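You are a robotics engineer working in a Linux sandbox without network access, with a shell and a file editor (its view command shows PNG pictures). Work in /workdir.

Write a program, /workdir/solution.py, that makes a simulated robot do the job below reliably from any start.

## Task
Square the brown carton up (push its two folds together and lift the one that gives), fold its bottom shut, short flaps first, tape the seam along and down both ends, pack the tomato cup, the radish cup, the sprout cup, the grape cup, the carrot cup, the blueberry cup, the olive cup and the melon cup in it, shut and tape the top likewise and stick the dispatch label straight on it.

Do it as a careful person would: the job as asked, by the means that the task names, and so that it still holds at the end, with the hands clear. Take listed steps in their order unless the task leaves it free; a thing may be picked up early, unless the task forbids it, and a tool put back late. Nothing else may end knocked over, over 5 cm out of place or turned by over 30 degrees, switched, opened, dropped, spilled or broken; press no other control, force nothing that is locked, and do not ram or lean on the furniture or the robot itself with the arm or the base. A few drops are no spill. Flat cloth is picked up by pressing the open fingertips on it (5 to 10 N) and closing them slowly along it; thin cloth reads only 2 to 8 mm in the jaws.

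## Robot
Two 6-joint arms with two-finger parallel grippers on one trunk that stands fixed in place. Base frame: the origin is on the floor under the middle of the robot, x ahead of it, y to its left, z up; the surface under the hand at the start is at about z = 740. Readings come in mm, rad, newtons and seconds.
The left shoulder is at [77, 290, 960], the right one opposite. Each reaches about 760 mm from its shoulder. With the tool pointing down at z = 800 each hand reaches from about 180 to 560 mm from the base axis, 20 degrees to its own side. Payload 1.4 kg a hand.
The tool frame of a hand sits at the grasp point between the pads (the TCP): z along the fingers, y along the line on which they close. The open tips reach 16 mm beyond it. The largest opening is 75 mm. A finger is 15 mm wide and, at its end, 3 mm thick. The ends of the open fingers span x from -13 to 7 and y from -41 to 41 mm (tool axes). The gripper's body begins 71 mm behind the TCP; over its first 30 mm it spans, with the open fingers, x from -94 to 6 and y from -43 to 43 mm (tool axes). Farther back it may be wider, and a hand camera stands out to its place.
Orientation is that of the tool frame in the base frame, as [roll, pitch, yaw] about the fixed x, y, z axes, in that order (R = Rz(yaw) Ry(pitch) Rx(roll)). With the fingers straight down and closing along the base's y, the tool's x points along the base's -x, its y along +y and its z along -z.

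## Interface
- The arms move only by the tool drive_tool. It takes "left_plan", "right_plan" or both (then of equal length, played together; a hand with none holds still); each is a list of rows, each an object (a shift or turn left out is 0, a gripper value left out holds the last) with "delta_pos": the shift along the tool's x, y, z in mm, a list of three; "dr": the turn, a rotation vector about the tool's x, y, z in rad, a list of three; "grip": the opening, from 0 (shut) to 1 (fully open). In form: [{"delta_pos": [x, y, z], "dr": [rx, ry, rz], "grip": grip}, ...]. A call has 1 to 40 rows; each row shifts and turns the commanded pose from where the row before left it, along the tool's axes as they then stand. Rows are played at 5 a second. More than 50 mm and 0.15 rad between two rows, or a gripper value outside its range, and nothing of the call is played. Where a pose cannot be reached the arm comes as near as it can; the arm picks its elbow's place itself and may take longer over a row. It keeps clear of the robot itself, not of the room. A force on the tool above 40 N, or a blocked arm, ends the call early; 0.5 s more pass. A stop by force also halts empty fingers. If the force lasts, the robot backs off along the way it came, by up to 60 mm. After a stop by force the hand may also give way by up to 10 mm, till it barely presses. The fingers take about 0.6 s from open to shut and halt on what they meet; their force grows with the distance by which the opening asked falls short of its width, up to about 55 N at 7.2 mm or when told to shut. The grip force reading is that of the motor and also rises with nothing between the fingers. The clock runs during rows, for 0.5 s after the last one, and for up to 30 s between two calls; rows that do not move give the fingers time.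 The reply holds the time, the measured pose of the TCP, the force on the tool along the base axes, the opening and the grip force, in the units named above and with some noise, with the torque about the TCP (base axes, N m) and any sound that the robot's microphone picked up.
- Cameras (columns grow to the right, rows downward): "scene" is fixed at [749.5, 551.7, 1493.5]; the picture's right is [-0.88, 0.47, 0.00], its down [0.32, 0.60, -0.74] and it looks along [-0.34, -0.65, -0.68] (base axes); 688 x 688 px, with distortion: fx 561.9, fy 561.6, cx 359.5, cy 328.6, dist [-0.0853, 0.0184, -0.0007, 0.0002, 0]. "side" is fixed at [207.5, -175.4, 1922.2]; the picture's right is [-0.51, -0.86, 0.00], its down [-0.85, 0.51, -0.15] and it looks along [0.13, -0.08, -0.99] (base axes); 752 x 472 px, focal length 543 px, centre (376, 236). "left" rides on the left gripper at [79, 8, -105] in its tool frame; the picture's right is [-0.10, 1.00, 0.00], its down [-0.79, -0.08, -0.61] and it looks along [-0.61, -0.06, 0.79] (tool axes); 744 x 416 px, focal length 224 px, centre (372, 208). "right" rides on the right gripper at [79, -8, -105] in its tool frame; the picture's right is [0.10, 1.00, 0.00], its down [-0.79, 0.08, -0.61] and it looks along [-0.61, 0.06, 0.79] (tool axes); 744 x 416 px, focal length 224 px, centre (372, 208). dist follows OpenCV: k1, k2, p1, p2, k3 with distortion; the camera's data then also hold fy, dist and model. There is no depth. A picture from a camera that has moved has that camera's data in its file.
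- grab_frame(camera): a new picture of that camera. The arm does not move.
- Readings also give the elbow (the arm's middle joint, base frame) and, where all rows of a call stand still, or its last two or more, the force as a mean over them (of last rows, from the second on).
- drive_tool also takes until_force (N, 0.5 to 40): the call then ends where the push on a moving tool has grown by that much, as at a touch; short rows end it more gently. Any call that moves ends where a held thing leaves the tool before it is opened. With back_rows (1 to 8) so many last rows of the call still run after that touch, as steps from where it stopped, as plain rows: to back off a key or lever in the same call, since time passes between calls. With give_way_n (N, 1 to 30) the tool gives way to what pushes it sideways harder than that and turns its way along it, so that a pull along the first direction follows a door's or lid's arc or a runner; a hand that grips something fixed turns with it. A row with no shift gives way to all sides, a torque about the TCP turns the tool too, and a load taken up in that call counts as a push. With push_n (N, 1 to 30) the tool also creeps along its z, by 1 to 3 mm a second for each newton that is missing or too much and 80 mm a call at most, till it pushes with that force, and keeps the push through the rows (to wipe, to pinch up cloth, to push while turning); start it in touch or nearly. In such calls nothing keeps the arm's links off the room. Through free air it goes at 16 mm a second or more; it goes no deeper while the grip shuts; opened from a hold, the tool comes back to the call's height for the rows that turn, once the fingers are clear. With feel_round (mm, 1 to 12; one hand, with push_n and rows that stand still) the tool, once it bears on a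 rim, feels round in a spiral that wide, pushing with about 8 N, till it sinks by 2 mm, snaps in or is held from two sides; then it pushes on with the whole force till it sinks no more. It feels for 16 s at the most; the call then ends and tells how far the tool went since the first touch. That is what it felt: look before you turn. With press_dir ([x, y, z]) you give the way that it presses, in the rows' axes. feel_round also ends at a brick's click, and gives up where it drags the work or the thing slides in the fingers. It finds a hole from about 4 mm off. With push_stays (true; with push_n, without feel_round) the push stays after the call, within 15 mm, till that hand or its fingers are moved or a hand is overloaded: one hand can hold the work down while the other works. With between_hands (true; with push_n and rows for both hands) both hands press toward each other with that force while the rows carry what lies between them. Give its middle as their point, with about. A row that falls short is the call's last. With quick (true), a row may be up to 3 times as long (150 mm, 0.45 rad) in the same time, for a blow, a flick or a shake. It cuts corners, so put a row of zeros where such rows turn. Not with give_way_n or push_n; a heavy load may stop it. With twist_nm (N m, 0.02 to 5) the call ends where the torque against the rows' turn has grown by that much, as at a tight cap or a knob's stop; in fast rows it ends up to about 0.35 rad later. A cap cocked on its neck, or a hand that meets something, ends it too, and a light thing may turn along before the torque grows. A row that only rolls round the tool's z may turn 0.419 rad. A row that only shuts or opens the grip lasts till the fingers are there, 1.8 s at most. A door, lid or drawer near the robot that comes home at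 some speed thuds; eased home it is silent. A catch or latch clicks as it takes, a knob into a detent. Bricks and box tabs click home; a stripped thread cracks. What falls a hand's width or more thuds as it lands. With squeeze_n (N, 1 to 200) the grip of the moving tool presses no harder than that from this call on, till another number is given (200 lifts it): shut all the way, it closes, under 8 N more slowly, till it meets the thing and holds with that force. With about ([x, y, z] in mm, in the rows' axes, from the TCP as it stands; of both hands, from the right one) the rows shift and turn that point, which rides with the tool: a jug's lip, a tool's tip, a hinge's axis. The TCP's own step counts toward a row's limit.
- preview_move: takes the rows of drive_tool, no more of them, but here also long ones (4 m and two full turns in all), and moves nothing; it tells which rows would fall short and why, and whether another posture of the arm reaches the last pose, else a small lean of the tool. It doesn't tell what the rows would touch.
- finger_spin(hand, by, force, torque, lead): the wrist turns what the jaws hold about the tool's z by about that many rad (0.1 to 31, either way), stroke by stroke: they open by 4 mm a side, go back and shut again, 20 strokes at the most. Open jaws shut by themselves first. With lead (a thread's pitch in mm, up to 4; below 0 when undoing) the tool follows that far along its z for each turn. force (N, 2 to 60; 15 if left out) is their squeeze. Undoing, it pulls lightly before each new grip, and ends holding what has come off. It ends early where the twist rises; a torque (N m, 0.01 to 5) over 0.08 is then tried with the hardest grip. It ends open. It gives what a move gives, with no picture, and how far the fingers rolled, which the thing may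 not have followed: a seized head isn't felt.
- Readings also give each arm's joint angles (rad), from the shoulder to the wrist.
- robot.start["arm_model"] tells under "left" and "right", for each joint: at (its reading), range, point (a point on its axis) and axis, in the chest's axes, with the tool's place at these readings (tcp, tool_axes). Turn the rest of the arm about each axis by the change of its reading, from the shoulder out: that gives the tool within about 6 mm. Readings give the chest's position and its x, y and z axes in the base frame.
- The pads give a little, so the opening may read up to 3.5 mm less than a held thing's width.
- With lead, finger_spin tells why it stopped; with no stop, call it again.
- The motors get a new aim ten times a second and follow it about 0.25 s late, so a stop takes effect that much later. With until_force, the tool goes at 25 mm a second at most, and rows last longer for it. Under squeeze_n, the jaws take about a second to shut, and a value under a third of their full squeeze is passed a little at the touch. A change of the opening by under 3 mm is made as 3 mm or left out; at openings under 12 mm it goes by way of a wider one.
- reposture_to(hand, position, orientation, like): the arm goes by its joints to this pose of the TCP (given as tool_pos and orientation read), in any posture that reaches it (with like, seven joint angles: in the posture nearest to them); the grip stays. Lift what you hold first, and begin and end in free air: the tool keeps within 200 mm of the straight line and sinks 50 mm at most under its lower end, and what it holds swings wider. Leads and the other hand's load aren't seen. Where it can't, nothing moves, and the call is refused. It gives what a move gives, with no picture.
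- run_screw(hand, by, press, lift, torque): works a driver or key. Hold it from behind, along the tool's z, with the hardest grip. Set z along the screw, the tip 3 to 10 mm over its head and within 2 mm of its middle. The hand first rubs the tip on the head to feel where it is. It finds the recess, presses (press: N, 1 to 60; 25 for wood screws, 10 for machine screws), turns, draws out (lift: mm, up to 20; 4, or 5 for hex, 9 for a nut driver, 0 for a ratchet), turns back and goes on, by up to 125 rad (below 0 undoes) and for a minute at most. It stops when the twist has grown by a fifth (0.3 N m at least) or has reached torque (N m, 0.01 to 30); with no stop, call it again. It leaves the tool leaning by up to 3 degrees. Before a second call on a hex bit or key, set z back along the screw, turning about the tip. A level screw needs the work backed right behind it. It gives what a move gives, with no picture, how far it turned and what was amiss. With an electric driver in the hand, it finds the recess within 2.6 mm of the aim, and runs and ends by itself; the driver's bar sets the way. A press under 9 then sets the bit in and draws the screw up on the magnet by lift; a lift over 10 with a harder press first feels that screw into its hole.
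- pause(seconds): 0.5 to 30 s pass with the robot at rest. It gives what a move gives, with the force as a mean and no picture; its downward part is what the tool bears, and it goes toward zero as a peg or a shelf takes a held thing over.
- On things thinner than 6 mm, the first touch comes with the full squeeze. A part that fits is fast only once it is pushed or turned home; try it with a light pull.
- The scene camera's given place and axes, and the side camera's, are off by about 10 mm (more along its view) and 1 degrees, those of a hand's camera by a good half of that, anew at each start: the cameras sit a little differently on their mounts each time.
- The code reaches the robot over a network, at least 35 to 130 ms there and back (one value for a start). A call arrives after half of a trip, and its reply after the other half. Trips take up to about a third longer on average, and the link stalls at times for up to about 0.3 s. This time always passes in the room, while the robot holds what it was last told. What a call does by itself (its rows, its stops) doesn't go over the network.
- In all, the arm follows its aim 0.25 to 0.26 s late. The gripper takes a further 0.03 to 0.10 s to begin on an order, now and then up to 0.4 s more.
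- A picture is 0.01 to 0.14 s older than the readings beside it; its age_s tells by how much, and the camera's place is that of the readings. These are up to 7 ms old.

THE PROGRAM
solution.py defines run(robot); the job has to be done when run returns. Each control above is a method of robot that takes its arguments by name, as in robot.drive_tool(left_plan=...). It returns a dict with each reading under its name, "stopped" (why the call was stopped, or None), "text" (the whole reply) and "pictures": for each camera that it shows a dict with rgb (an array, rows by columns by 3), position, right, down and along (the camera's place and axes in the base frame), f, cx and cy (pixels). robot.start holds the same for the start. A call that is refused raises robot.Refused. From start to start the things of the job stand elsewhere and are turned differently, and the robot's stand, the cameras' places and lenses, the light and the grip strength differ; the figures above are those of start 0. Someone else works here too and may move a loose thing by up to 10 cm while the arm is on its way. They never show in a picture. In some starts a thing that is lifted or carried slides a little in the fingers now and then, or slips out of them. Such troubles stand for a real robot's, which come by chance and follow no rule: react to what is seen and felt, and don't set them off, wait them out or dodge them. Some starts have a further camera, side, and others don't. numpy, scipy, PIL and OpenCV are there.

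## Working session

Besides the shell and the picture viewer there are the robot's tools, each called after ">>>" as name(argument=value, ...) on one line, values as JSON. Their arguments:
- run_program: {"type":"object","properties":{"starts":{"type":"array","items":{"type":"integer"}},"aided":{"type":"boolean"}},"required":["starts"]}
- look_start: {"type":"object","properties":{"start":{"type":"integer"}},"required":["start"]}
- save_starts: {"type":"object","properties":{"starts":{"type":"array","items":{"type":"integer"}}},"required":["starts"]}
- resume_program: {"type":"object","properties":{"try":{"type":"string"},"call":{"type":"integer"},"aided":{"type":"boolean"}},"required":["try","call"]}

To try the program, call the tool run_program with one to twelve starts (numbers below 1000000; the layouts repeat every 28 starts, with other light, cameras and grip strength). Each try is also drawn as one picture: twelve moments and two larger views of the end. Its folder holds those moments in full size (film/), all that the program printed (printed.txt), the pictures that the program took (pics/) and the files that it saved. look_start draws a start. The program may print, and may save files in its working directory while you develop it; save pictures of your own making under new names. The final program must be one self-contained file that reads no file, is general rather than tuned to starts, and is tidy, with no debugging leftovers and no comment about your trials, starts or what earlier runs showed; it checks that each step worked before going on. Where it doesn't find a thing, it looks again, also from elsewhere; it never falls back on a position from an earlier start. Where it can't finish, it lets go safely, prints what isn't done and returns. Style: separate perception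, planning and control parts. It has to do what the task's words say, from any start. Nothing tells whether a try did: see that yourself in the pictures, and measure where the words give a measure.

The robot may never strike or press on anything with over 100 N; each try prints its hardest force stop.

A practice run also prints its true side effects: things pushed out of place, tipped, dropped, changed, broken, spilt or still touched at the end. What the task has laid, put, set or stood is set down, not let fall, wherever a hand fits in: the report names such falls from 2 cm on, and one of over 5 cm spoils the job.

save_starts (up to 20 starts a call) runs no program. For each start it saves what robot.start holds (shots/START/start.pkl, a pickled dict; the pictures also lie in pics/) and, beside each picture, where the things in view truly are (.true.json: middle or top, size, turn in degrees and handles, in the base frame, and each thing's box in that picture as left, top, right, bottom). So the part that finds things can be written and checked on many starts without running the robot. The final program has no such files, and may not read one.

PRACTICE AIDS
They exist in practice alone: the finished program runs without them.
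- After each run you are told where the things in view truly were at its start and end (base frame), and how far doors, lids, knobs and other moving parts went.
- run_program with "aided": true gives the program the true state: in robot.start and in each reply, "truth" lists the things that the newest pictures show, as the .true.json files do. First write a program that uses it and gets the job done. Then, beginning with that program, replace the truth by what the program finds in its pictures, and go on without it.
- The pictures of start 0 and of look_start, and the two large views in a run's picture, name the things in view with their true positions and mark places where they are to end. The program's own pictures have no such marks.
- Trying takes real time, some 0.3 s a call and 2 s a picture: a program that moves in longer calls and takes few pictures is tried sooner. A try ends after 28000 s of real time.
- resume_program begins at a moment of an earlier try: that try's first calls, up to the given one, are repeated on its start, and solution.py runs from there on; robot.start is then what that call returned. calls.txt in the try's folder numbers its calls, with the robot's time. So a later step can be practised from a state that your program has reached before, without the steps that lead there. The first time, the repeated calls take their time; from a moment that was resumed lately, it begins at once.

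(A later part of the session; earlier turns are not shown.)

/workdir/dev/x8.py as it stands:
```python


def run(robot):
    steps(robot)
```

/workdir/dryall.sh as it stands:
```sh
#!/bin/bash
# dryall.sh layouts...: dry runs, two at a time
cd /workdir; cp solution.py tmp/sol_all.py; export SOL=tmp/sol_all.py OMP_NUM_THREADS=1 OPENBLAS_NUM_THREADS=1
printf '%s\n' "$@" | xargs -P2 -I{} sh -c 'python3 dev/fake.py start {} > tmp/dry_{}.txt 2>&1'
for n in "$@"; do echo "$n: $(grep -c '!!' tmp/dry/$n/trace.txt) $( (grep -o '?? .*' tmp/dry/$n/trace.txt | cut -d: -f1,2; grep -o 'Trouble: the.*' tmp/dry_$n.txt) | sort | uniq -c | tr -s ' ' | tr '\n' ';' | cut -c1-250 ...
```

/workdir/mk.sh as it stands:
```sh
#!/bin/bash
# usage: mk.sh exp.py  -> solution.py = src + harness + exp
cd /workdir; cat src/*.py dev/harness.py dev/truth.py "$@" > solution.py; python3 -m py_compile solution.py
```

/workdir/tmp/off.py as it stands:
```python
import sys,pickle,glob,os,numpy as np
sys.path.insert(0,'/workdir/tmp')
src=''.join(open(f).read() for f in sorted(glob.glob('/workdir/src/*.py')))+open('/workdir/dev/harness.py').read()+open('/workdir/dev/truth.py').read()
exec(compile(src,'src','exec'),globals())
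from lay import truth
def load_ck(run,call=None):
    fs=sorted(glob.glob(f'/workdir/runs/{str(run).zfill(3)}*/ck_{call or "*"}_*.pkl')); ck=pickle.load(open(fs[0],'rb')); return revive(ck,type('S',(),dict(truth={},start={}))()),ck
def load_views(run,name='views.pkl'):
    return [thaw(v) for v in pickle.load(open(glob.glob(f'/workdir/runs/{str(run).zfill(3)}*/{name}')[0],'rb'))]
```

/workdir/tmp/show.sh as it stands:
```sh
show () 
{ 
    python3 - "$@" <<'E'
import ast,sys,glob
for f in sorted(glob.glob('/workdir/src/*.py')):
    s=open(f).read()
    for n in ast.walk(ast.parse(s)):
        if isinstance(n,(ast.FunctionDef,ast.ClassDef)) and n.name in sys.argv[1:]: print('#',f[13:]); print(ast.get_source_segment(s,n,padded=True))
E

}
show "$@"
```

```bash
cd /workdir && cat dev/harness.py dev/truth.py | head -220; cat tmp/recs.py tmp/mom.py
```

```text
# ------------------------------------------------------------- dev harness
import sys, pickle, os, glob, time, traceback
np.set_printoptions(precision=1, suppress=True, linewidth=220)


class Spy:
    """Dev wrapper round the robot: logs calls, keeps the newest truth."""
    def __init__(self, robot):
        self.r = robot; self.Refused = robot.Refused; self.calls = 0; self.start = dict(robot.start); self.t = robot.start["t"]
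        self.truth = {}; self.note(robot.start); self.dry = type(robot).__name__ == 'Fake'; self.arms = None; self.log = open("trace.txt", "w")
    def note(self, r):
        self.fresh = {t["name"]: t for t in r.get("truth", []) or []}
        self.truth.update(self.fresh); self.t = r.get("t", self.t)
    def grab_frame(self, camera):
        r = self.r.grab_frame(camera=camera); self.calls += 1; self.note(r)
        c = self.fresh.get("brown carton")
        print("%3d %5.1f look %s" % (self.calls, self.t, camera), " ".join("%s=%d" % ("".join(w[0] for w in n.split()[2:]), t["now"]) for n, t in self.fresh.items() if "now" in t), (c["centre"], c["yaw"], c["tilt"]) if c else "", file=self.log, flush=True)
        return r
    def pause(self, **k):
        self.calls += 1; r = self.r.pause(**k); self.note(r); return r
    def reposture_to(self, **k):
        r = self.r.reposture_to(**k); self.calls += 1; self.t = r["t"]; print("%3d %5.1f anchor %s" % (self.calls, self.t, k["hand"]), file=self.log); return r
    def drive_tool(self, **k):
        r = self.r.drive_tool(**k); self.calls += 1; self.t = r["t"]
        f = sys._getframe(1)
        while f.f_code.co_name in ("drive", "g", "play", "follow", "move", "both", "grip", "settle", "travel", "travel_logged") and f.f_back: f = f.f_back
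        s = "%3d %5.1f %-16s" % (self.calls, r["t"], "%s:%d" % (f.f_code.co_name[:14], f.f_lineno))
        keep = self.arms.state; self.arms.state = r
        for h in HANDS:
            if h + "_plan" in k:
                T = self.arms.read(h); A = self.arms.aim[h]
                s += " %s%s e%s a%.0f F%s o%.1f" % (h[0].upper(), np.round(T[:3, 3]).astype(int), np.round(T[:3, 3] - A[:3, 3]).astype(int), math.degrees(gap(T, A)[1]), np.round(r[h + "_ft_force"]).astype(int), r[h + "_opening"])
        self.arms.state = keep
        extra = [l for l in r["text"].split("\n") if l.strip() and not l.startswith(("t:", "left_", "right_", "stops so", "stopped in", "chest", "left joints", "right joints", "truth", "hardest"))]
        s += " " + (r["stopped"] or "")[:80] + " | ".join(extra)[:130]
        print(s, file=self.log, flush=True)
        if r["stopped"] and "until" not in " ".join(k): print(s[:27], r["stopped"][:60])
        return r


def signature(state):
    return tuple(np.round(list(state["left_tool_pos"]) + list(state["right_tool_pos"]), 0)), state["t"]


def checkpoint(job, name):
    """Saves all that is needed to go on from the newest call."""
    spy = job.arms.robot
    open("ck_%d_%s.pkl" % (spy.calls, name), "wb").write(snapshot(job, name))
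    print("[%s %d]" % (name, spy.calls), end=" ")


def moment(job):
    spy = job.arms.robot
    if spy.dry and spy.calls % 50 == 0: snapshot(job, None)
    if not spy.dry and spy.calls != getattr(spy, "noted", -1):
        spy.noted = spy.calls
        with open("moments.pkl", "ab") as f: pickle.dump((spy.t, signature(job.arms.state)[0], snapshot(job, DEV.get("done"))), f)


def snapshot(job, name):
    arms = job.arms; spy = arms.robot; cal = arms.calibration
    keep = cal.views, cal.sightings; cal.views, cal.sightings = [], []
    state = arms.state; arms.robot = None; arms.state = {k: v for k, v in state.items() if k != "pictures"}
    blob = pickle.dumps(dict(job=pickle_free({k: v for k, v in job.__dict__.items() if k in ("world", "arms") or type(v).__name__ not in globals() or type(v).__name__ in ("Carton", "Touch")}), calls=spy.calls, t=spy.t, sig=signature(state), name=name, cams=list(spy.start["pictures"]), truth=spy.truth))
    arms.robot, arms.state = spy, state; cal.views, cal.sightings = keep
    return blob


def records(path):
    with open(path, "rb") as f:
        while True:
            try: yield pickle.load(f)
            except EOFError: return


def pickle_free(o):
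    """Objects of this file's classes as plain data."""
    if type(o).__name__ in globals() and hasattr(o, "__dict__") and not isinstance(o, type):
        return {"__cls": type(o).__name__, "d": pickle_free(o.__dict__)}
    if isinstance(o, dict): return {k: pickle_free(v) for k, v in o.items()}
    if isinstance(o, (list, tuple)): return type(o)(pickle_free(v) for v in o)
    return o


def thaw(o):
    if isinstance(o, dict) and "__cls" in o:
        x = object.__new__(globals()[o["__cls"]]); x.__dict__.update(thaw(o["d"])); return x
    if isinstance(o, dict): return {k: thaw(v) for k, v in o.items()}
    if isinstance(o, (list, tuple)): return type(o)(thaw(v) for v in o)
    return o


def ck_robot():
    class R: start = pickle.load(open("/workdir/shots/0/start.pkl", "rb"))
    return R


def revive(ck, spy):
    saved = thaw(ck["job"]); job = Job(ck_robot()); arms = job.arms
    job.world.__dict__.update(saved.pop("world").__dict__); arms.__dict__.update({k: v for k, v in saved.pop("arms").__dict__.items() if k != "world"}); job.__dict__.update(saved)
    arms.load = {h: l if isinstance(l, Load) else NO_LOAD for h, l in arms.load.items()}
    arms.nominal = arms.calibration.nominal; arms.robot = spy; spy.calls = ck["calls"]; spy.truth = {**ck["truth"], **spy.truth}
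    spy.start["pictures"] = dict.fromkeys(ck["cams"])
    return job


def begin(robot):
    """A new job, or the one saved at the moment that is resumed. Also gives the name of the last step done."""
    spy = Spy(robot); last = None
    if spy.dry and robot.ck: job, last = revive(robot.ck, spy), robot.ck["name"]
    elif robot.start["t"] < 0.01: job = Job(spy)
    else:
        cks = [pickle.load(open(f, "rb")) for f in sorted(glob.glob("/workdir/runs/*/ck_*.pkl"))[::-1]]
        def off(t, sig): return abs(t - robot.start["t"]) + norm(np.subtract(sig, signature(robot.start)[0]))
        ck = min(cks, key=lambda c: off(c["t"], c["sig"][0])); best = off(ck["t"], ck["sig"][0])
        for f in sorted(glob.glob("/workdir/runs/*/moments.pkl"))[::-1]:
            if best < 2.5: break
            for t, sig, blob in records(f):
                if off(t, sig) < best + 1e-6: best, ck = off(t, sig), pickle.loads(blob)
        print("resumed at", ck["calls"], "off %.1f" % best)
        job, last = revive(ck, spy), ck["name"]
    spy.arms = job.arms
    return spy, job, last


def true_cups(spy):
    return {n[:-4]: vec(*t["centre"]) - Z * 30 for n, t in spy.truth.items() if n.endswith(" cup")}


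# ------------------------------------------------------------- dev: logging against the truth
DEV = {}
def log(*a): print("     ", *a, file=DEV["spy"].log, flush=True)
_look = Arms.look
def look_with_truth(self, camera):
    v = _look(self, camera)
    if v:
        v.truth, v.call = dict(self.robot.fresh), self.robot.calls
        if not self.robot.dry:
            meta = {k: x for k, x in v.__dict__.items() if k != "rgb"}
            with open("looks.pkl", "ab") as f: pickle.dump(pickle_free(dict(view=meta, world=self.world)), f)
    return v
Arms.look = look_with_truth


def seen(views):
    out = {}
    for v in views: out.update(getattr(v, "truth", {}))
    return out


def true_carton(t, belief):
    """The carton that fits the truth best; `belief` tells which way up it is."""
    best = None
    for over, rnd in ((0, 0), (1, 0), (0, 1), (1, 1)):
        sides = dict(left="right" if rnd else "left", right="left" if rnd else "right", near="back" if over != rnd else "front", far="front" if over != rnd else "back")
        ends = ("top", "bottom") if over else ("bottom", "top")
        c0 = belief.but()
        for s, n in sides.items():
            for d, e in zip((c0.upper, c0.lower), ends):
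                k = t.get("brown carton %s %s flap" % (n, e))
                if k: d[s] = k["now"]
        def model(x): return c0.but(pose(rot(np.radians(x[3:6])) @ c0.T[:3, :3], c0.T[:3, 3] + x[:3]), c0.skew + x[6])
        def res(x):
            c = model(x); out = [x * 0.02]
            for s, n in sides.items():
                k = t.get("brown carton" if n == "front" else "brown carton %s wall" % n)
                if k:
                    out.append(c.wall(s)[0][:3, 3] - k["centre"])
                    if n == "front": out.append([wrap(bearing(c.T[:3, 0]) - k["yaw"] + 180 * rnd) * 2])
                    else:
                        a = 180 - k["now"] if n == "back" else k["now"]; out.append([((180 - a if over else a) - c.skew) * 2])
                for up, e in zip((True, False), ends):
                    k = t.get("brown carton %s %s flap" % (n, e))
                    if k: out.append(apply(c.flap(s, upper=up), Z * FLAP / 2) - k["centre"])
            return np.concatenate(out)
        r = least_squares(res, np.zeros(7), loss="soft_l1", f_scale=3)
        value = r.cost + norm(r.x[3:6]) / 2
        if best is None or value < best[0]: best = value, model(r.x)
    return best[1]


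def show(c):
    R = c.T[:3, :3]
    return "at %s yaw %.0f pitch %.0f roll %.0f skew %.0f up %s low %s" % (c.T[:3, 3].round(), bearing(R[:, 0]), math.degrees(math.atan2(R[2, 1], R[2, 2])), math.degrees(math.asin(R[2, 0])), c.skew, [round(c.upper[s]) for s in SIDES], [round(c.lower[s]) for s in SIDES])


def peek(job, tag="", cams=("scene", "side")):
    """Prints the true carton."""
    if DEV["spy"].dry: return job.world.carton
    c = true_carton(seen([v for v in map(job.arms.look, cams) if v]), DEV.get("peeked") or job.world.carton); print("  ", tag, show(c)); DEV["peeked"] = c
    return c



def watch(name, report):
    f = globals()[name]
    def g(*a, **k):
        r = f(*a, **k); t0 = time.process_time()
        try: log(name, report(r, *a, **k))
        except Exception as e: log(name, "no report", repr(e))
        return r
    globals()[name] = g


def report_carton(r, views, *beliefs):
    s = "%.2f %s" % (r[1], show(r[0])); t = seen(views)
    if "brown carton" in t or "brown carton back wall" in t: s += "\n            true %s" % show(true_carton(t, r[0]))
    return s


def report_pose(key, where):
    def report(G, views, *a):
        k = seen(views).get(key)
        return "None" if G is None else "%s %.0f" % (G[:3, 3].round(), bearing(G[:3, 0])) + (" err %s %.1f" % ((G[:3, 3] - where(k)).round(1), wrap(bearing(G[:3, 0]) - k["yaw"])) if k else "")
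    return report


def watch_all():
exec(open('/workdir/tmp/off.py').read())
def recs(kind):
    for f in sorted(glob.glob(f'/workdir/runs/*/rec_{kind}_*.pkl')):
        r=thaw(pickle.load(open(f,'rb')))
        for v in r['views']: v.rgb=v.rgb.astype(np.float32)
        yield f.split('runs/')[1].replace('_start','s').replace('/rec_'+kind,'')[:-4],r
def draw(v,shapes,col,im=None):
    im=np.clip(v.rgb,0,255).astype(np.uint8)[:,:,::-1].copy() if im is None else im
    for T,h,d in shapes:
        P=apply(T,h*np.array(list(itertools.product((-1,1),repeat=3))))
        for a in range(8):
            for b in (a^1,a^2,a^4):
                if a<b: cv2.polylines(im,[(v.project(np.linspace(P[a],P[b],6))*16-8).astype(np.int32)],False,col,1,cv2.LINE_AA,4)
    return im
def sheet(ims,cols,name='/workdir/tmp/m.png',sc=1):
    ims=[cv2.resize(i,None,fx=sc,fy=sc,interpolation=cv2.INTER_AREA if sc<1 else cv2.INTER_CUBIC) for i in ims]
    H=max(i.shape[0] for i in ims);W=max(i.shape[1] for i in ims); out=np.zeros(((len(ims)+cols-1)//cols*H,cols*W,3),np.uint8)
    for k,i in enumerate(ims): out[k//cols*H:k//cols*H+i.shape[0],k%cols*W:k%cols*W+i.shape[1]]=i
    cv2.imwrite(name,out)
def crop(v,im,pts,size=370):
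    p=v.project(pts); lo,hi=p.min(0)-25,p.max(0)+25; c=(lo+hi)/2; s=max(hi-lo)
    M=np.array([[size/s,0,size/2-c[0]*size/s],[0,size/s,size/2-c[1]*size/s]])
    return cv2.warpAffine(im,M,(size,size),flags=cv2.INTER_CUBIC)
from PIL import Image
def looks(run,a=0,b=9999,cams=None):
    """views of a run, with .world and .truth"""
    R=glob.glob(f'/workdir/runs/{str(run).zfill(3)}*')[0]; rs=[]; out=[]
    with open(R+'/looks.pkl','rb') as f:
        while True:
            try: rs.append(pickle.load(f))
            except EOFError: break
    pics=sorted(glob.glob(R+'/pics/*.png'),key=lambda p:int(os.path.basename(p).split('_')[0]))[-len(rs):]
    for r,p in zip(rs,pics):
        if not a<=r['view']['call']<=b or (cams and r['view']['camera'] not in cams): continue
        r=thaw(r); v=object.__new__(View); v.__dict__.update(r['view']); v.world=r['world']; assert v.camera in p,(p,v.camera)
        v.rgb=np.asarray(Image.open(p).convert('RGB'),np.float32); v.rgb*=200/max(float(np.percentile(v.rgb[::4,::4],98)),5.0); out.append(v)
    return out
View.tint=TABLE_HUES; View.doubt=2.0; View.robot=np.zeros((0,4))
import sys,pickle,re,glob; sys.path.insert(0,'/workdir/tmp')
from lib import *
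np.set_printoptions(precision=2,suppress=True,linewidth=200)
src=open('/workdir/dev/harness.py').read()
exec(src[src.index('def records'):src.index('def begin')])
class _S:
    truth={}; start={}
def at(run,call):
    f=glob.glob('/workdir/runs/%s*/moments.pkl'%run)[0]
    for t,sig,blob in records(f):
        ck=pickle.loads(blob)
        if ck['calls']>=call: return revive(ck,_S()),ck
```

```bash
cd /workdir && tail -n 12 runs/112_start198/trace.txt | cut -c1-220; echo; tail -n 8 runs/112_start197/trace.txt | cut -c1-220; echo; sed -n '/^def watch_all/,$p' dev/truth.py; cat src/20_kinematics.py | sed -n 1,132p | grep -n "def \|LIMIT\|range" | head -30; bash tmp/show.sh strain down tool_at minimise hand_balls close_hand
```

```text
517 1097.4 anchor left
518 1097.4 look left rtf=0 rw=92 ([312.0, -27.0, 790.0], 92.0, 90)
519 1099.9 hand_view:2058   L[200 426 904] e[-2 -1  0] a0 F[0 0 2] o0.0 
520 1099.9 look left rtf=0 rw=92 rbf=89 ([312.0, -27.0, 790.0], 92.0, 90)
521 1099.9 look scene rtf=0 rw=92 rbf=89 ([312.0, -27.0, 790.0], 92.0, 90)
522 1099.9 look side rtf=0 rw=92 rbf=89 ([312.0, -27.0, 790.0], 92.0, 90)
523 1106.2 hand_view:2058   L[ 348  -91 1035] e[ 1  0 -1] a0 F[-3  6 -3] o0.0 
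524 1106.2 look left ftf=1 ltf=0 btf=1 rtf=0 ([312.0, -27.0, 790.0], 92.0, 90)
525 1106.2 look scene ftf=1 ltf=0 btf=1 rtf=0 ([312.0, -27.0, 790.0], 92.0, 90)
526 1106.2 look side ftf=1 ltf=0 btf=1 rtf=0 ([312.0, -27.0, 790.0], 92.0, 90)
      fit_carton 0.96 at [401. -26. 794.] yaw -88 pitch 0 roll 0 skew 88 up [3, 1, 1, 3] low [92, 94, 89, 87]
            true at [399. -27. 790.] yaw -88 pitch 0 roll 0 skew 88 up [0, 1, 1, 1] low [92, 94, 89, 87]

902 1867.5 park:1991        L[130 565 985] e[0 4 0] a0 F[0 2 2] o34.0 
903 1869.5 hand_view:2058   R[ 214 -509 1015] e[-1  0 -1] a0 F[-1  1 -2] o15.0 
904 1870.4 anchor right
905 1870.4 look right rw=89 ([529.0, -78.0, 790.0], -84.0, 90)
906 1872.0 hand_view:2058   R[ 236 -515  911] e[-1  1  2] a1 F[0 1 0] o15.0 
907 1872.0 look right rw=89 rtf=89 ([529.0, -78.0, 790.0], -84.0, 90)
908 1872.0 look scene rw=89 rtf=89 ([529.0, -78.0, 790.0], -84.0, 90)
909 1872.0 look side rw=89 rtf=89 ([529.0, -78.0, 790.0], -84.0, 90)

def watch_all():
    watch("fit_carton", report_carton); watch("find_gun", report_pose("red tape gun", lambda k: k["handles"][0]))
    watch("find_label", report_pose("dispatch label", lambda k: k["centre"])); watch("find_stuck_label", report_pose("dispatch label", lambda k: k["centre"]))
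    watch("tape_cover", lambda r, *a: np.round(r, 2).tolist())
    watch("find_lids", lambda r, v, *a, **k: " ".join("%s%s" % (n[:2], (p - Z * 30 - v.truth[n + " cup"]["centre"])[:2].round().astype(int) if n + " cup" in v.truth else p[:2].round().astype(int)) for n, p in r.items()))


def stub_eyes(w):
    """Perception for dry runs: all is as believed."""
    def survey(self):
        for hand in HANDS: self.arms.park(hand)
        self.world.__dict__.update(thaw(w))
    G = globals()
    G["fit_carton"] = lambda views, *b: (b[0].but(**{s: 90 for s in HANDS if b[0].upper[s] > 81}), 1.0)
    G["find_gun"] = lambda views, guess: guess; G["find_label"] = lambda views, table, guess: guess
    G["find_stuck_label"] = lambda views, spot: spot; G["tape_cover"] = lambda *a: np.ones(2); G["locate_lid"] = lambda v, n, guess, r: guess
    Eyes.note_cups = lambda self, view, *names: names
    if w: Eyes.survey = survey


def started(robot):
    if "job" not in DEV:
        spy, job, last = begin(robot); DEV.update(spy=spy, job=job, done=last)
        stub_eyes(robot.world) if spy.dry else watch_all()
    return DEV["spy"], DEV["job"], DEV["done"]


def with_moment(f):
    def g(self, *a, **k):
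        if "job" in DEV: moment(DEV["job"])
        return f(self, *a, **k)
    g.__name__ = f.__name__
    return g
for _n in ("drive", "look", "pause", "anchor"): setattr(Arms, _n, with_moment(getattr(Arms, _n)))


def steps(robot, until=None):
    spy, job, last = started(robot)
    names = [f.__name__ for _, f in job.steps()]
    for name in names[names.index(last) + 1 if last in names else 0:]:
        log("=====", name)
        try: getattr(job, name)()
        except Trouble as e: print("FAILED in", name, "call", spy.calls, e); log(traceback.format_exc()); DEV["failed"] = True; break
        except Exception: print("FAILED in", name, "call", spy.calls, "".join(traceback.format_exc().splitlines(True)[-7:])); DEV["failed"] = True; break
        DEV["done"] = name; checkpoint(job, name)
        if name == until: break
    return spy, job


def why(kin, T, room, tool_balls, skip=None):
    q = kin.inverse(T)
    if q is None: return "unreachable"
    b = arm_balls(kin, q, tool_balls); g = room.gaps(b)
    if skip is not None: g[:, skip] = 999
    s, k = np.unravel_index(g.argmin(), g.shape); m = np.minimum(q - kin.low, kin.high - q)
    other = "" if room.balls is None else " arm %.0f" % arm_gap(b, room.balls)
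    return "j%d %.2f %s/b%d %.0f%s" % (m.argmin(), m.min(), room.names[s], k, g.min(), other)


def gun_true(t, guess):
    def G(p): return pose(rot(p[3:]) @ guess[:3, :3], guess[:3, 3] + p[:3])
    def res(p):
        g = G(p); u = g[:3, 0]
        return np.r_[g[:3, 3] - t['handles'][0], apply(g, [93.2, 17.5, 0]) - t['centre'], wrap(bearing(u) - t['yaw']) * min(1, norm(u[:2]) * 3 + 0.2),
                     math.degrees(math.acos(g[2, 2])) - t['tilt'], p[3:] * 3]
    return G(least_squares(res, np.zeros(6), x_scale=[1, 1, 1, .01, .01, .01]).x)


def watch_tape(cams=("scene",)):
    _roll = Taping.roll
    def roll(self, *st, **k):
        _roll(self, *st, **k); heard = self.arms.heard
        if DEV["spy"].dry: return
        t = seen([v for v in map(self.arms.look, cams) if v]); G0 = self.arms.read("right") @ inv(self.grip); c = self.world.carton
        s = "   %-28s read %s" % (st[-1], apply(inv(c.T), apply(G0, ROLLER)).round())
        if "red tape gun" in t:
            G = gun_true(t["red tape gun"], G0); s += " true %s b%.0f" % (apply(inv(c.T), apply(G, ROLLER)).round(), math.degrees(math.atan2(-G[2, 0], G[2, 1])))
        k = true_carton(t, c); print(s, "c", (inv(c.T) @ k.T)[:2, 3].round(), round(bearing(k.T[:3, 0])), round(k.upper["near"]), round(k.upper["far"]), heard[7:12])
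    Taping.roll = roll


def cups_in(job):
    c = job.world.carton
    return " ".join("%s%s%s" % (n[:2], apply(inv(c.T), k["centre"])[:2].round().astype(int), "t%d" % k["tilt"] if k["tilt"] else "") for n, k in DEV["spy"].truth.items() if n.endswith(" cup") and abs(apply(inv(c.T), k["centre"])[0]) < 130)




_travel = Arms.travel
def travel_logged(self, hand, goal, grip=None, room=None, pace=1.0):
    try: return _travel(self, hand, goal, grip, room, pace)
    except Trouble as e:
        f = sys._getframe(1)
        s = "?? %s:%d %s %s %s: %s" % (f.f_code.co_name, f.f_lineno, hand, goal[:3, 3].round(), why(self.kin[hand], goal, room or self.room(hand), self.tool_balls(hand, max(self.opening(hand), grip or 0))), e)
        log(s)
        if self.robot.dry: checkpoint(DEV["job"], "trouble")
        raise
Arms.travel = travel_logged
12:    def __init__(self, start, hand):
16:        self.low, self.high = np.array(model["range"], float)[self.USED].T
36:    def corrected(self, errors):
48:    def chain(self, q):
57:    def forward(self, q):
60:    def weight_on(self, q):
69:        return np.array([cross(weights[k:] @ (centres[k:] - joints[k]), -Z) @ axes[k] / 1000 for k in range(6)])
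71:    def inverse(self, T):
106:    def margin(self, q):
112:    def slack(self, T):
115:    def jacobian(self, q, point):
123:    def torques(self, q, force, point):
127:    def loaded(self, T, force, point):
# 10_geometry.py
def down(p, head=0.0, lean=0.0):
    """A tool pose with the fingers down, leaning toward `head`, and closing across that way."""
    return pose(turn(Z, head) @ turn(Y, -lean) @ axes_zx(-Z, -X), p)
# 10_geometry.py
def tool_at(place, R, point):
    """The pose with these axes that has one of its points at the place."""
    return pose(R, place - R @ point)
# 10_geometry.py
def minimise(cost, seeds, spread, rounds=14, brood=14, seed=1):
    """A small evolution strategy: the best parameters near the seeds, and their cost."""
    random = np.random.default_rng(seed)
    spread = np.asarray(spread, float)
    pool = sorted(((cost(np.asarray(s, float)), k, np.asarray(s, float)) for k, s in enumerate(seeds)))
    for k in range(rounds):
        parents = pool[:max(1, 4 - 4 * k // rounds)]
        scale = 0.85 ** (k * 14 / rounds)
        for j in range(brood):
            child = parents[j % len(parents)][2] + random.normal(0, 1, len(spread)) * spread * scale
            pool.append((cost(child), len(seeds) + k * brood + j, child))
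        pool = sorted(pool)[:4]
    return pool[0][2], pool[0][0]
# 30_body.py
def hand_balls(hand, opening):
    """Balls (x, y, z, radius) that cover a hand, in its tool frame; the fingers' balls come first."""
    one = FINGER_BALLS + vec(0, opening / 2, 0, 0)
    return np.vstack([one, one * vec(1, -1, 1, 1), PALM_BALLS, np.append(CAMERA_IN_TOOL[hand], 20)])
# 30_body.py
def close_hand(hand, opening):
    """Like hand_balls, for tight places: the fingers as points on their edges."""
    edges = [np.linspace([x0, y0, 16, 0], [x1, y1, -57, 0], 11) for x0, x1 in ((-12, -96), (-5, -45), (2, 5))
             for y0, y1 in ((0, 0), (3.5, 27))]
    one = np.vstack(edges) + vec(0, opening / 2, 0, 0)
    return np.vstack([one, one * vec(1, -1, 1, 1), hand_balls(hand, opening)[len(FINGERS):]])
# 50_paths.py
def strain(kin, T, room, tool_balls, skip=None, want=25.0):
    """How awkward a tool pose is: 0 with room to spare, 1 at a joint's end or in touch, more beyond.
    The balls that `skip` picks may touch. Also gives the arm's balls."""
    q = kin.inverse(T)
    if q is None:
        return 6 + norm(T[:3, 3] - kin.base) / 200, None
    balls = arm_balls(kin, q, tool_balls)
    tested = balls if skip is None else np.delete(balls, skip, 0)
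    return max(0.0, 1 - kin.margin(q) / 0.35, 1 - room.clearance(tested) / want), balls
```

```bash
cd /workdir && (./mk.sh dev/x8.py && ./dryall.sh 11 1 5 7 15 > tmp/dryall.txt 2>&1; cat tmp/dryall.txt | cut -c1-200)
```

```text
11: 1   t=1417
1: 0   t=1422
5: 0   t=1410
7: 0   t=1425
15: 0   t=1388
```

```bash
cd /workdir && cat dryall.sh; tail -n 8 tmp/dry_11.txt | cut -c1-250; grep -n "take_cup\|take_gun\|Slip\|slipped" runs/112_start198/trace.txt | tail -n 5 | cut -c1-200; grep -n -A3 -B2 "left the tool" runs/112_start198/trace.txt | tail -n 12 | cut -c1-240;  grep -n -A3 -B2 "left the tool" runs/112_start197/trace.txt | tail -n 12 | cut -c1-240
```

```text
#!/bin/bash
# dryall.sh layouts...: dry runs, two at a time
cd /workdir; cp solution.py tmp/sol_all.py; export SOL=tmp/sol_all.py OMP_NUM_THREADS=1 OPENBLAS_NUM_THREADS=1
printf '%s\n' "$@" | xargs -P2 -I{} sh -c 'python3 dev/fake.py start {} > tmp/dry_{}.txt 2>&1'
for n in "$@"; do echo "$n: $(grep -c '!!' tmp/dry/$n/trace.txt) $( (grep -o '?? .*' tmp/dry/$n/trace.txt | cut -d: -f1,2; grep -o 'Trouble: the.*' tmp/dry_$n.txt) | sort | uniq -c | tr -s ' ' | tr '\n' ';' | cut -c1-250) $(grep -o 'FAILED.*' tmp/dry_$n.txt | cut -c1-120) $(tail -1 tmp/dry_$n.txt | grep -o 't=.*\|^[A-Za-z]*Error.*')"; done
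[survey 2] [ready_gun 61] [square_up 117] [stand_up 131] [seal_bottom 295] [turn_over 322] [pack 555] [seal_top 760] [gun_back 775] [label 800] t=1417
687:506 1082.7 take_cup:2235    L[194 383 833] e[-2 -2 -3] a0 F[-2 -2 -1] o74.5 
688:507 1083.5 take_cup:2235    L[196 384 835] e[-1 -1 -2] a0 F[-2 -2  0] o74.5 
691:509 1084.8 take_cup:2240    L[196 384 798] e[-1 -1 -1] a0 F[0 0 2] o74.5 
692:510 1087.2 take_cup:2241    L[195 385 797] e[-2 -1 -2] a0 F[-1  0  1] o53.2 
693:511 1088.8 take_cup:2249    L[194 382 875] e[-1 -1 -2] a0 F[-2  0 -2] o42.4 stopped in row 4 (left hand): the held thing left the tool; the commanded pose i
691-509 1084.8 take_cup:2240    L[196 384 798] e[-1 -1 -1] a0 F[0 0 2] o74.5 
692-510 1087.2 take_cup:2241    L[195 385 797] e[-2 -1 -2] a0 F[-1  0  1] o53.2 
693:511 1088.8 take_cup:2249    L[194 382 875] e[-1 -1 -2] a0 F[-2  0 -2] o42.4 stopped in row 4 (left hand): the held thing left the tool; the commanded pose i
694-513 1092.7 withdraw:1984    L[194 383 959] e[ 0  0 -1] a0 F[-1  0 -2] o0.0 
695-514 1093.5 let_go:1975      R[ 128 -559  984] e[-2  2 -1] a0 F[-1 -1  0] o0.0 
696-515 1094.7 let_go:1976      R[ 128 -559  984] e[-2  2 -1] a0 F[0 0 0] o15.1 
1163-896 1855.6 take_gun:2345    R[ 257 -517  769] e[-2  2  2] a1 F[-1  0  3] o51.8 
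1164-897 1857.0 take_gun:2346    R[ 257 -517  769] e[-2  2  2] a1 F[0 0 3] o21.8 
1165:898 1859.4 take_gun:2351    R[ 255 -514  854] e[-1  2 -5] a1 F[ 0  0 -1] o0.0 stopped in row 7 (right hand): the held thing left the tool; the commanded pose 
1166-900 1861.8 let_go:1975      R[ 254 -514  854] e[-1  1  0] a0 F[ 2 -2  0] o0.0 
1167-901 1863.0 let_go:1976      R[ 254 -514  854] e[-1  1  0] a0 F[2 0 0] o15.0 
1168-902 1867.5 park:1991        L[130 565 985] e[0 4 0] a0 F[0 2 2] o34.0 
```

```bash
cd /workdir && grep -l "slipped" runs/*/printed.txt | head -20; grep -h "slipped" runs/*/printed.txt | cut -c1-120 | head -20; cat src/30_body.py | sed -n 1,60p
```

```text
runs/112_start197/printed.txt
runs/112_start198/printed.txt
Trouble: the tape gun has slipped out of the right hand
Trouble: the grape has slipped out of the left hand


# ======================================================= models: the robot

TABLE = 740.0
TIP = vec(-3, 0, 16)
FULL_OPENING = 75.0
CAMERA_IN_TOOL = {"left": vec(79, 8, -105), "right": vec(79, -8, -105)}
FINGER_BALLS = np.array([[-3, 1, 12, 4.5], [-5, 2, 3, 9], [-5, 4, -12, 11], [-24, 3, -14, 9], [-6, 8, -32, 13],
                         [-27, 7, -34, 12], [-48, 5, -36, 10], [-6, 15, -58, 16], [-34, 15, -58, 16],
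                         [-60, 14, -58, 16], [-83, 14, -62, 16]], float)
FINGERTIPS = [0, 1, len(FINGER_BALLS), len(FINGER_BALLS) + 1]
FINGER_ENDS = [k + n for n in (0, len(FINGER_BALLS)) for k in range(4)]
FINGERS = list(range(2 * len(FINGER_BALLS)))
PALM_BALLS = np.array([[-12, 26, -84, 20], [-12, -26, -84, 20], [-76, 26, -84, 20], [-76, -26, -84, 20],
                       [-44, 18, -92, 28], [-44, -18, -92, 28], [-44, 0, -128, 35], [-44, 0, -166, 36],
                       [12, 0, -98, 14], [38, 0, -101, 9], [57, 0, -103, 9]], float)
LINK_MARGINS = vec(10, 10, 10, 10, 16, 28, 28, 28, 8, 8, 8)


def box(T, half):
    return T, np.asarray(half, float), False


def drum(T, radius, half_height):
    return T, vec(radius, radius, half_height), True


def hand_balls(hand, opening):
    """Balls (x, y, z, radius) that cover a hand, in its tool frame; the fingers' balls come first."""
    one = FINGER_BALLS + vec(0, opening / 2, 0, 0)
    return np.vstack([one, one * vec(1, -1, 1, 1), PALM_BALLS, np.append(CAMERA_IN_TOOL[hand], 20)])


def close_hand(hand, opening):
    """Like hand_balls, for tight places: the fingers as points on their edges."""
    edges = [np.linspace([x0, y0, 16, 0], [x1, y1, -57, 0], 11) for x0, x1 in ((-12, -96), (-5, -45), (2, 5))
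             for y0, y1 in ((0, 0), (3.5, 27))]
    one = np.vstack(edges) + vec(0, opening / 2, 0, 0)
    return np.vstack([one, one * vec(1, -1, 1, 1), hand_balls(hand, opening)[len(FINGERS):]])


def placed(T, balls):
    return np.column_stack([apply(T, balls[:, :3]), balls[:, 3]])


def arm_balls(kin, q, tool_balls):
    """Balls that cover the hand (first) and the moving links of an arm."""
    links = kin.chain(q)
    shoulder, elbow, pitch = (apply(links[k], kin.points[k + 1]) for k in range(3))
    wrist = apply(links[3], kin.wrist0)
    motor = wrist + 1.4 * (apply(links[3], kin.points[4]) - wrist)
    along = unit(pitch - elbow)
    knee = elbow + 14 * along + 56 * cross(along, links[0][:3, :3] @ kin.side0)
    centres = [motor, (motor + pitch) / 2] + [pitch + (knee - pitch) * s for s in (0, 0.2, 0.4, 0.6, 0.8, 1)] \
        + [elbow + (shoulder - elbow) * s for s in (0, 0.15, 0.3)]
    radii = [36, 36, 42, 38, 38, 42, 48, 48, 48, 42, 42]
    return np.vstack([placed(links[-1] @ kin.tool0, tool_balls), np.column_stack([centres, radii])])
```

```bash
cd /workdir && grep -h '!!' tmp/dry/11/trace.txt | cut -c1-200; cat src/46_finding.py | sed -n 1,138p
```

```text
468 825.0 take_cup:2258    L[563 383 876] e[0 0 0] a0 F[0 0 0] o51.0 !! left margin 0.02 q=[-0.16, 1.16, 0.41, 1.37, 1.57, 0.0]


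# ------------------------------------------------- finding things on the table

class Plan:
    """How much the points of a level plane look like a material, as the median of the pictures that show them."""

    STEP = 4.0

    def __init__(self, views, material, height, low=(-200, -1000), high=(1100, 1000)):
        self.grid = plane_grid(low, high, self.STEP, height)
        layers = []
        for view in views:
            shown = view.shows(self.grid[::3, ::3]) & (view.grain(self.grid[::3, ::3]) < 7)
            shown = shown.repeat(3, 0).repeat(3, 1)[:self.grid.shape[0], :self.grid.shape[1]]
            layers.append(np.where(shown, view.at(view.project(self.grid), material(view).astype(np.float32)), 2))
        layers = np.sort(layers, axis=0)
        count = (layers < 2).sum(0)
        middle = np.take_along_axis(layers, np.array([np.maximum(count - 1, 0) // 2, count // 2]), 0).mean(0)
        self.seen, self.values = count > 0, np.where(count > 0, middle, 0).astype(np.float32)

    def means(self, region, yaw, reach):
        """The mean over a region (a test of x and y), for each place that its origin could have."""
        steps = np.arange(-(reach // self.STEP), reach // self.STEP + 1) * self.STEP
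        x, y = np.meshgrid(steps, steps, indexing="ij")
        kernel = region(x * cosd(yaw) + y * sind(yaw), y * cosd(yaw) - x * sind(yaw)).astype(np.float32)
        return cv2.filter2D(self.values, -1, kernel / kernel.sum(), borderType=cv2.BORDER_CONSTANT)

    def over(self, table, margin):
        T, half, _ = table
        return (np.abs((self.grid - T[:3, 3]) @ T[:3, :2]) < half[:2] - margin).all(-1)

    def best(self, score, yaws):
        """The pose with the highest score, and that score."""
        yaw, scores = max(((yaw, score(yaw)) for yaw in yaws), key=lambda pair: pair[1].max())
        return pose(turn(Z, yaw), self.grid[np.unravel_index(scores.argmax(), scores.shape)]), float(scores.max())


def oblong(half_x, half_y, middle=(0, 0), hollow=0.0):
    """The test for a rectangle, or for a band of that width around it."""
    def test(x, y):
        out = np.maximum(np.abs(x - middle[0]) - half_x, np.abs(y - middle[1]) - half_y)
        return (out > 4) & (out < 4 + hollow) if hollow else out < 0
    return test


def around(guess):
    """The part of the table to search for a thing that is known to be near a pose, or anywhere."""
    return () if guess is None else (guess[:2, 3] - 330, guess[:2, 3] + 330)


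def find_flat_carton(views):
    half = HALF_LENGTH + HALF_WIDTH, HALF_HEIGHT + FLAP
    plan = Plan(views, cardboard, TABLE + 8)
    T, score = plan.best(lambda yaw: plan.means(oblong(*half), yaw, 260) - plan.means(oblong(*half, hollow=30), yaw, 300),
                         range(-175, -5, 5))
    carton, share = fit_carton(views, lying_carton(flat(T[:3, 3]) + Z * TABLE - T[:3, 0] * half[0], T[:3, 0], 2))
    return carton if score > 0.5 and share > 0.6 else None


def find_gun(views, guess=None):
    """The tape gun that lies on the table, by its red handle and the red hub of its roll."""
    handle, hub = (Plan(views, red_plastic, TABLE + GUN_HEIGHT + up, *around(guess)) for up in (8, HUB[2]))
    G, score = handle.best(lambda yaw: np.minimum(
        handle.means(oblong(60, 10, (5, 0)), yaw, 70) - handle.means(oblong(60, 22, hollow=12), yaw, 90),
        hub.means(lambda x, y: np.hypot(x - HUB[0], y - HUB[1]) < 32, yaw, 170)), range(-180, 180, 4))
    G[2, 3] = TABLE + GUN_HEIGHT
    x, share, _ = fit_shapes([Outline(view, red_plastic) for view in views], lambda x: red_parts(nudged(G, x)),
                             vec(8, 8, 4), (14, 8, 5))
    return nudged(G, x) if score > 0.4 and share > 0.45 else None


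def find_label(views, table, guess=None):
    """The label on its feeder, as white paper with a dark border on three sides."""
    paper, dark = (Plan(views, material, TABLE + FEEDER_HEIGHT, *around(guess)) for material in (white_paper, dark_plastic))
    L, score = paper.best(lambda yaw: paper.over(table, 30) * paper.means(oblong(*LABEL_HALF), yaw, 72) * dark.means(
        lambda x, y: oblong(*LABEL_HALF, hollow=16)(x, y) & (y > -28), yaw, 100), range(-170, 20, 5))
    x, share, _ = fit_shapes([Outline(view, white_paper) for view in views], lambda x: feeder_shapes(nudged(L, x))[1:],
                          vec(8, 8, 4), (9, 5, 4))
    return nudged(L, x) if score > 0.35 and share > 0.5 else None


def find_table(views, carton):
    """The table top that the carton lies on, as a flat box."""
    plan = Plan(views, wood, TABLE)
    points, gains = plan.grid[::3, ::3].reshape(-1, 3), ((plan.values - 0.55) * plan.seen)[::3, ::3].ravel()

    def top(x):
        return box(pose(turn(Z, x[0])) @ pose(None, [(x[1] + x[2]) / 2, (x[3] + x[4]) / 2, TABLE]), [(x[2] - x[1]) / 2, (x[4] - x[3]) / 2, 0])

    def cost(x):
        T, half, _ = top(x)
        return -gains @ ramp((half[:2] - np.abs((points - T[:3, 3]) @ T[:3, :2])).min(1), -8, 8)

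    seeds = [(yaw, *(c[0] + vec(-150, 350)), *(c[1] + vec(-500, 500)))
             for yaw in range(-60, 61, 15) for c in [carton.T[:3, 3] @ turn(Z, yaw)]]
    return top(minimise(cost, [minimise(cost, seeds, (4, 50, 70, 70, 70), 40)[0]], (1, 10, 30, 20, 20), 30)[0])


def find_leaflet(views, table):
    """The leaflet that leans on the table, by the white edge that it stands on."""
    plan = Plan(views, white_paper, TABLE + 8)
    on_table = plan.over(table, 60)
    L, score = plan.best(lambda yaw: on_table * (plan.means(oblong(14, LEAFLET_HALF[1], (12, 0)), yaw, 220) - plan.means(
        oblong(14, LEAFLET_HALF[1], (12, 0), 24), yaw, 260) * 0.5 - plan.means(oblong(12, LEAFLET_HALF[1], (-18, 0)), yaw, 220)),
        bearing(table[0][:3, 0]) + np.arange(-20, 21, 4))
    return [box(L @ pose(turn(Y, LEAFLET_LEAN)) @ pose(None, Z * (LEAFLET_HALF[2] - 8)), LEAFLET_HALF + 6)] if score > 0.25 else []


def median_look(views, material, points):
    """How much points look like a material to the pictures that show them; NaN where none does."""
    looks = np.ma.array([view.at(view.project(points), material(view).astype(np.float32)) for view in views],
                        mask=[~view.shows(points) for view in views])
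    return np.ma.median(looks, axis=0).filled(np.nan)


def tape_cover(views, carton):
    """The shares of the seam, and of the top 30 mm of the right wall, that are seen to be under tape."""
    top, end = HALF_HEIGHT + BOARD / 2, HALF_LENGTH + BOARD
    stretches = [(Z, [[x, 0, top] for x in range(-105, 116, 10)]), (X, [[end, 0, top - down] for down in range(10, 31, 5)])]
    covers = []
    for normal, line in stretches:
        points = apply(carton.T, np.array(line)[:, None] + Y * vec(-8, 0, 8)[:, None]).reshape(-1, 3)
        facing = [view for view in views if unit(view.eye - points.mean(0)) @ carton.T[:3, :3] @ normal > 0.25]
        looks = median_look(facing, brown_tape, points) if facing else np.full(1, np.nan)
        covers.append(np.mean(looks[~np.isnan(looks)] > 0.4) if np.isnan(looks).mean() < 0.6 else np.nan)
    return np.array(covers)


def find_stuck_label(views, spot):
    """The label on the carton's top."""
    paper = Plan(views, white_paper, spot[2, 3], *around(spot))
    top = box(spot, [170, 170, 0])
    L, score = paper.best(lambda yaw: paper.over(top, 0) * (paper.means(oblong(*LABEL_HALF), yaw, 72) - paper.means(
        oblong(*LABEL_HALF, hollow=12), yaw, 100)), bearing(spot[:3, 0]) + np.arange(-45, 46, 3))
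    x, share, _ = fit_shapes([Outline(view, white_paper) for view in views], lambda x: [box(nudged(L, x), [*LABEL_HALF, 0.5])],
                          vec(8, 8, 4), (9, 5, 4))
    return nudged(L, x) if score > 0.35 and share > 0.5 else None
```

```bash
cd /workdir && cat tmp/t4.py; sed -n 1,40p src/44_outlines.py; ls runs/112_start196/*.pkl runs/112_start198/*.pkl | tr '\n' ' '
```

```text
import sys,time,pickle; sys.path.insert(0,'/workdir/tmp')
exec(open('/workdir/tmp/mom.py').read())
st=pickle.load(open('/workdir/shots/0/start.pkl','rb'))
kins={h:Kinematics(st,h) for h in HANDS}
import lib
V=[];old=lib.minimise
def mm(*a,**k):
    r=old(*a,**k); V.append(r[1]); return r
lib.minimise=mm
for k,w in enumerate(pickle.load(open('/workdir/tmp/worlds.pkl','rb'))):
    if k==3: continue
    d=thaw(w); d=d.get("world",d); w=World(); w.__dict__.update(d if isinstance(d,dict) else d.__dict__); site=plan_site(w); shapes,_=work_space(kins,w.carton,site)
    G=plan_gun_rest(kins['right'],w,shapes); r=Room(w.groups()).without('gun','table',*w.cups)
    print('%d:%.2f/%d/%d'%(k,V[-1],r.clearance(placed(G,GUN_BALLS)),Room({"cups": list(map(cup_shape, w.cups.values()))}).clearance(gun_space(G))),end=' ',flush=True)


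# ------------------------------------------------------------- the materials

def cardboard(view):
    red = view.hues()[..., 0]
    return ramp(red, 0.015, 0.085) * ramp(red, 0.62, 0.5)


def wood(view):
    red, blue = np.moveaxis(view.hues(), -1, 0)
    return ramp(red, -0.07, -0.03) * ramp(blue, 0.13, 0.07)


def red_plastic(view):
    red, blue = np.moveaxis(view.hues(), -1, 0)
    return ramp(red, 0.08, 0.4) * ramp(blue, -0.05, 0.1)


def brown_tape(view):
    red, blue = np.moveaxis(view.hues(), -1, 0)
    return ramp(red, 0.2, 0.28) * ramp(blue, -0.15, -0.25)


def white_paper(view):
    return ramp(view.rgb.min(2), 70, 130) * ramp(view.hues()[..., 1], 0.08, 0.2)


def dark_plastic(view):
    return ramp(view.rgb.max(2), 100, 65) * ramp(view.hues()[..., 1], 0.08, 0.2)


# ------------------------------------------------- fitting boxes to the pictures

def first_hits(eye, points, shapes):
    """For the rays from an eye through points: how far off the first box is, and the normal of that face."""
    axes, halves = np.array([T[:3, :3] for T, _, _ in shapes]), np.array([half for _, half, _ in shapes])[:, None]
    start = np.einsum("sj,sjk->sk", eye - np.array([T[:3, 3] for T, _, _ in shapes]), axes)[:, None]
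    way = (points - eye) / np.linalg.norm(points - eye, axis=1, keepdims=True) @ axes + 1e-9
    near, far = (-np.sign(way) * halves - start) / way, (np.sign(way) * halves - start) / way
runs/112_start196/ck_212_square_up.pkl runs/112_start196/ck_226_stand_up.pkl runs/112_start196/ck_389_seal_bottom.pkl runs/112_start196/ck_416_turn_over.pkl runs/112_start196/ck_58_survey.pkl runs/112_start196/ck_660_pack.pkl runs/112_start196/ck_75_ready_gun.pkl runs/112_start196/ck_893_seal_top.pkl runs/112_start196/ck_909_gun_back.pkl runs/112_start196/ck_936_label.pkl runs/112_start196/looks.pkl runs/112_start196/moments.pkl runs/112_start198/ck_186_square_up.pkl runs/112_start198/ck_200_stand_up.pkl runs/112_start198/ck_362_seal_bottom.pkl runs/112_start198/ck_389_turn_over.pkl runs/112_start198/ck_59_survey.pkl runs/112_start198/ck_77_ready_gun.pkl runs/112_start198/looks.pkl runs/112_start198/moments.pkl 
```

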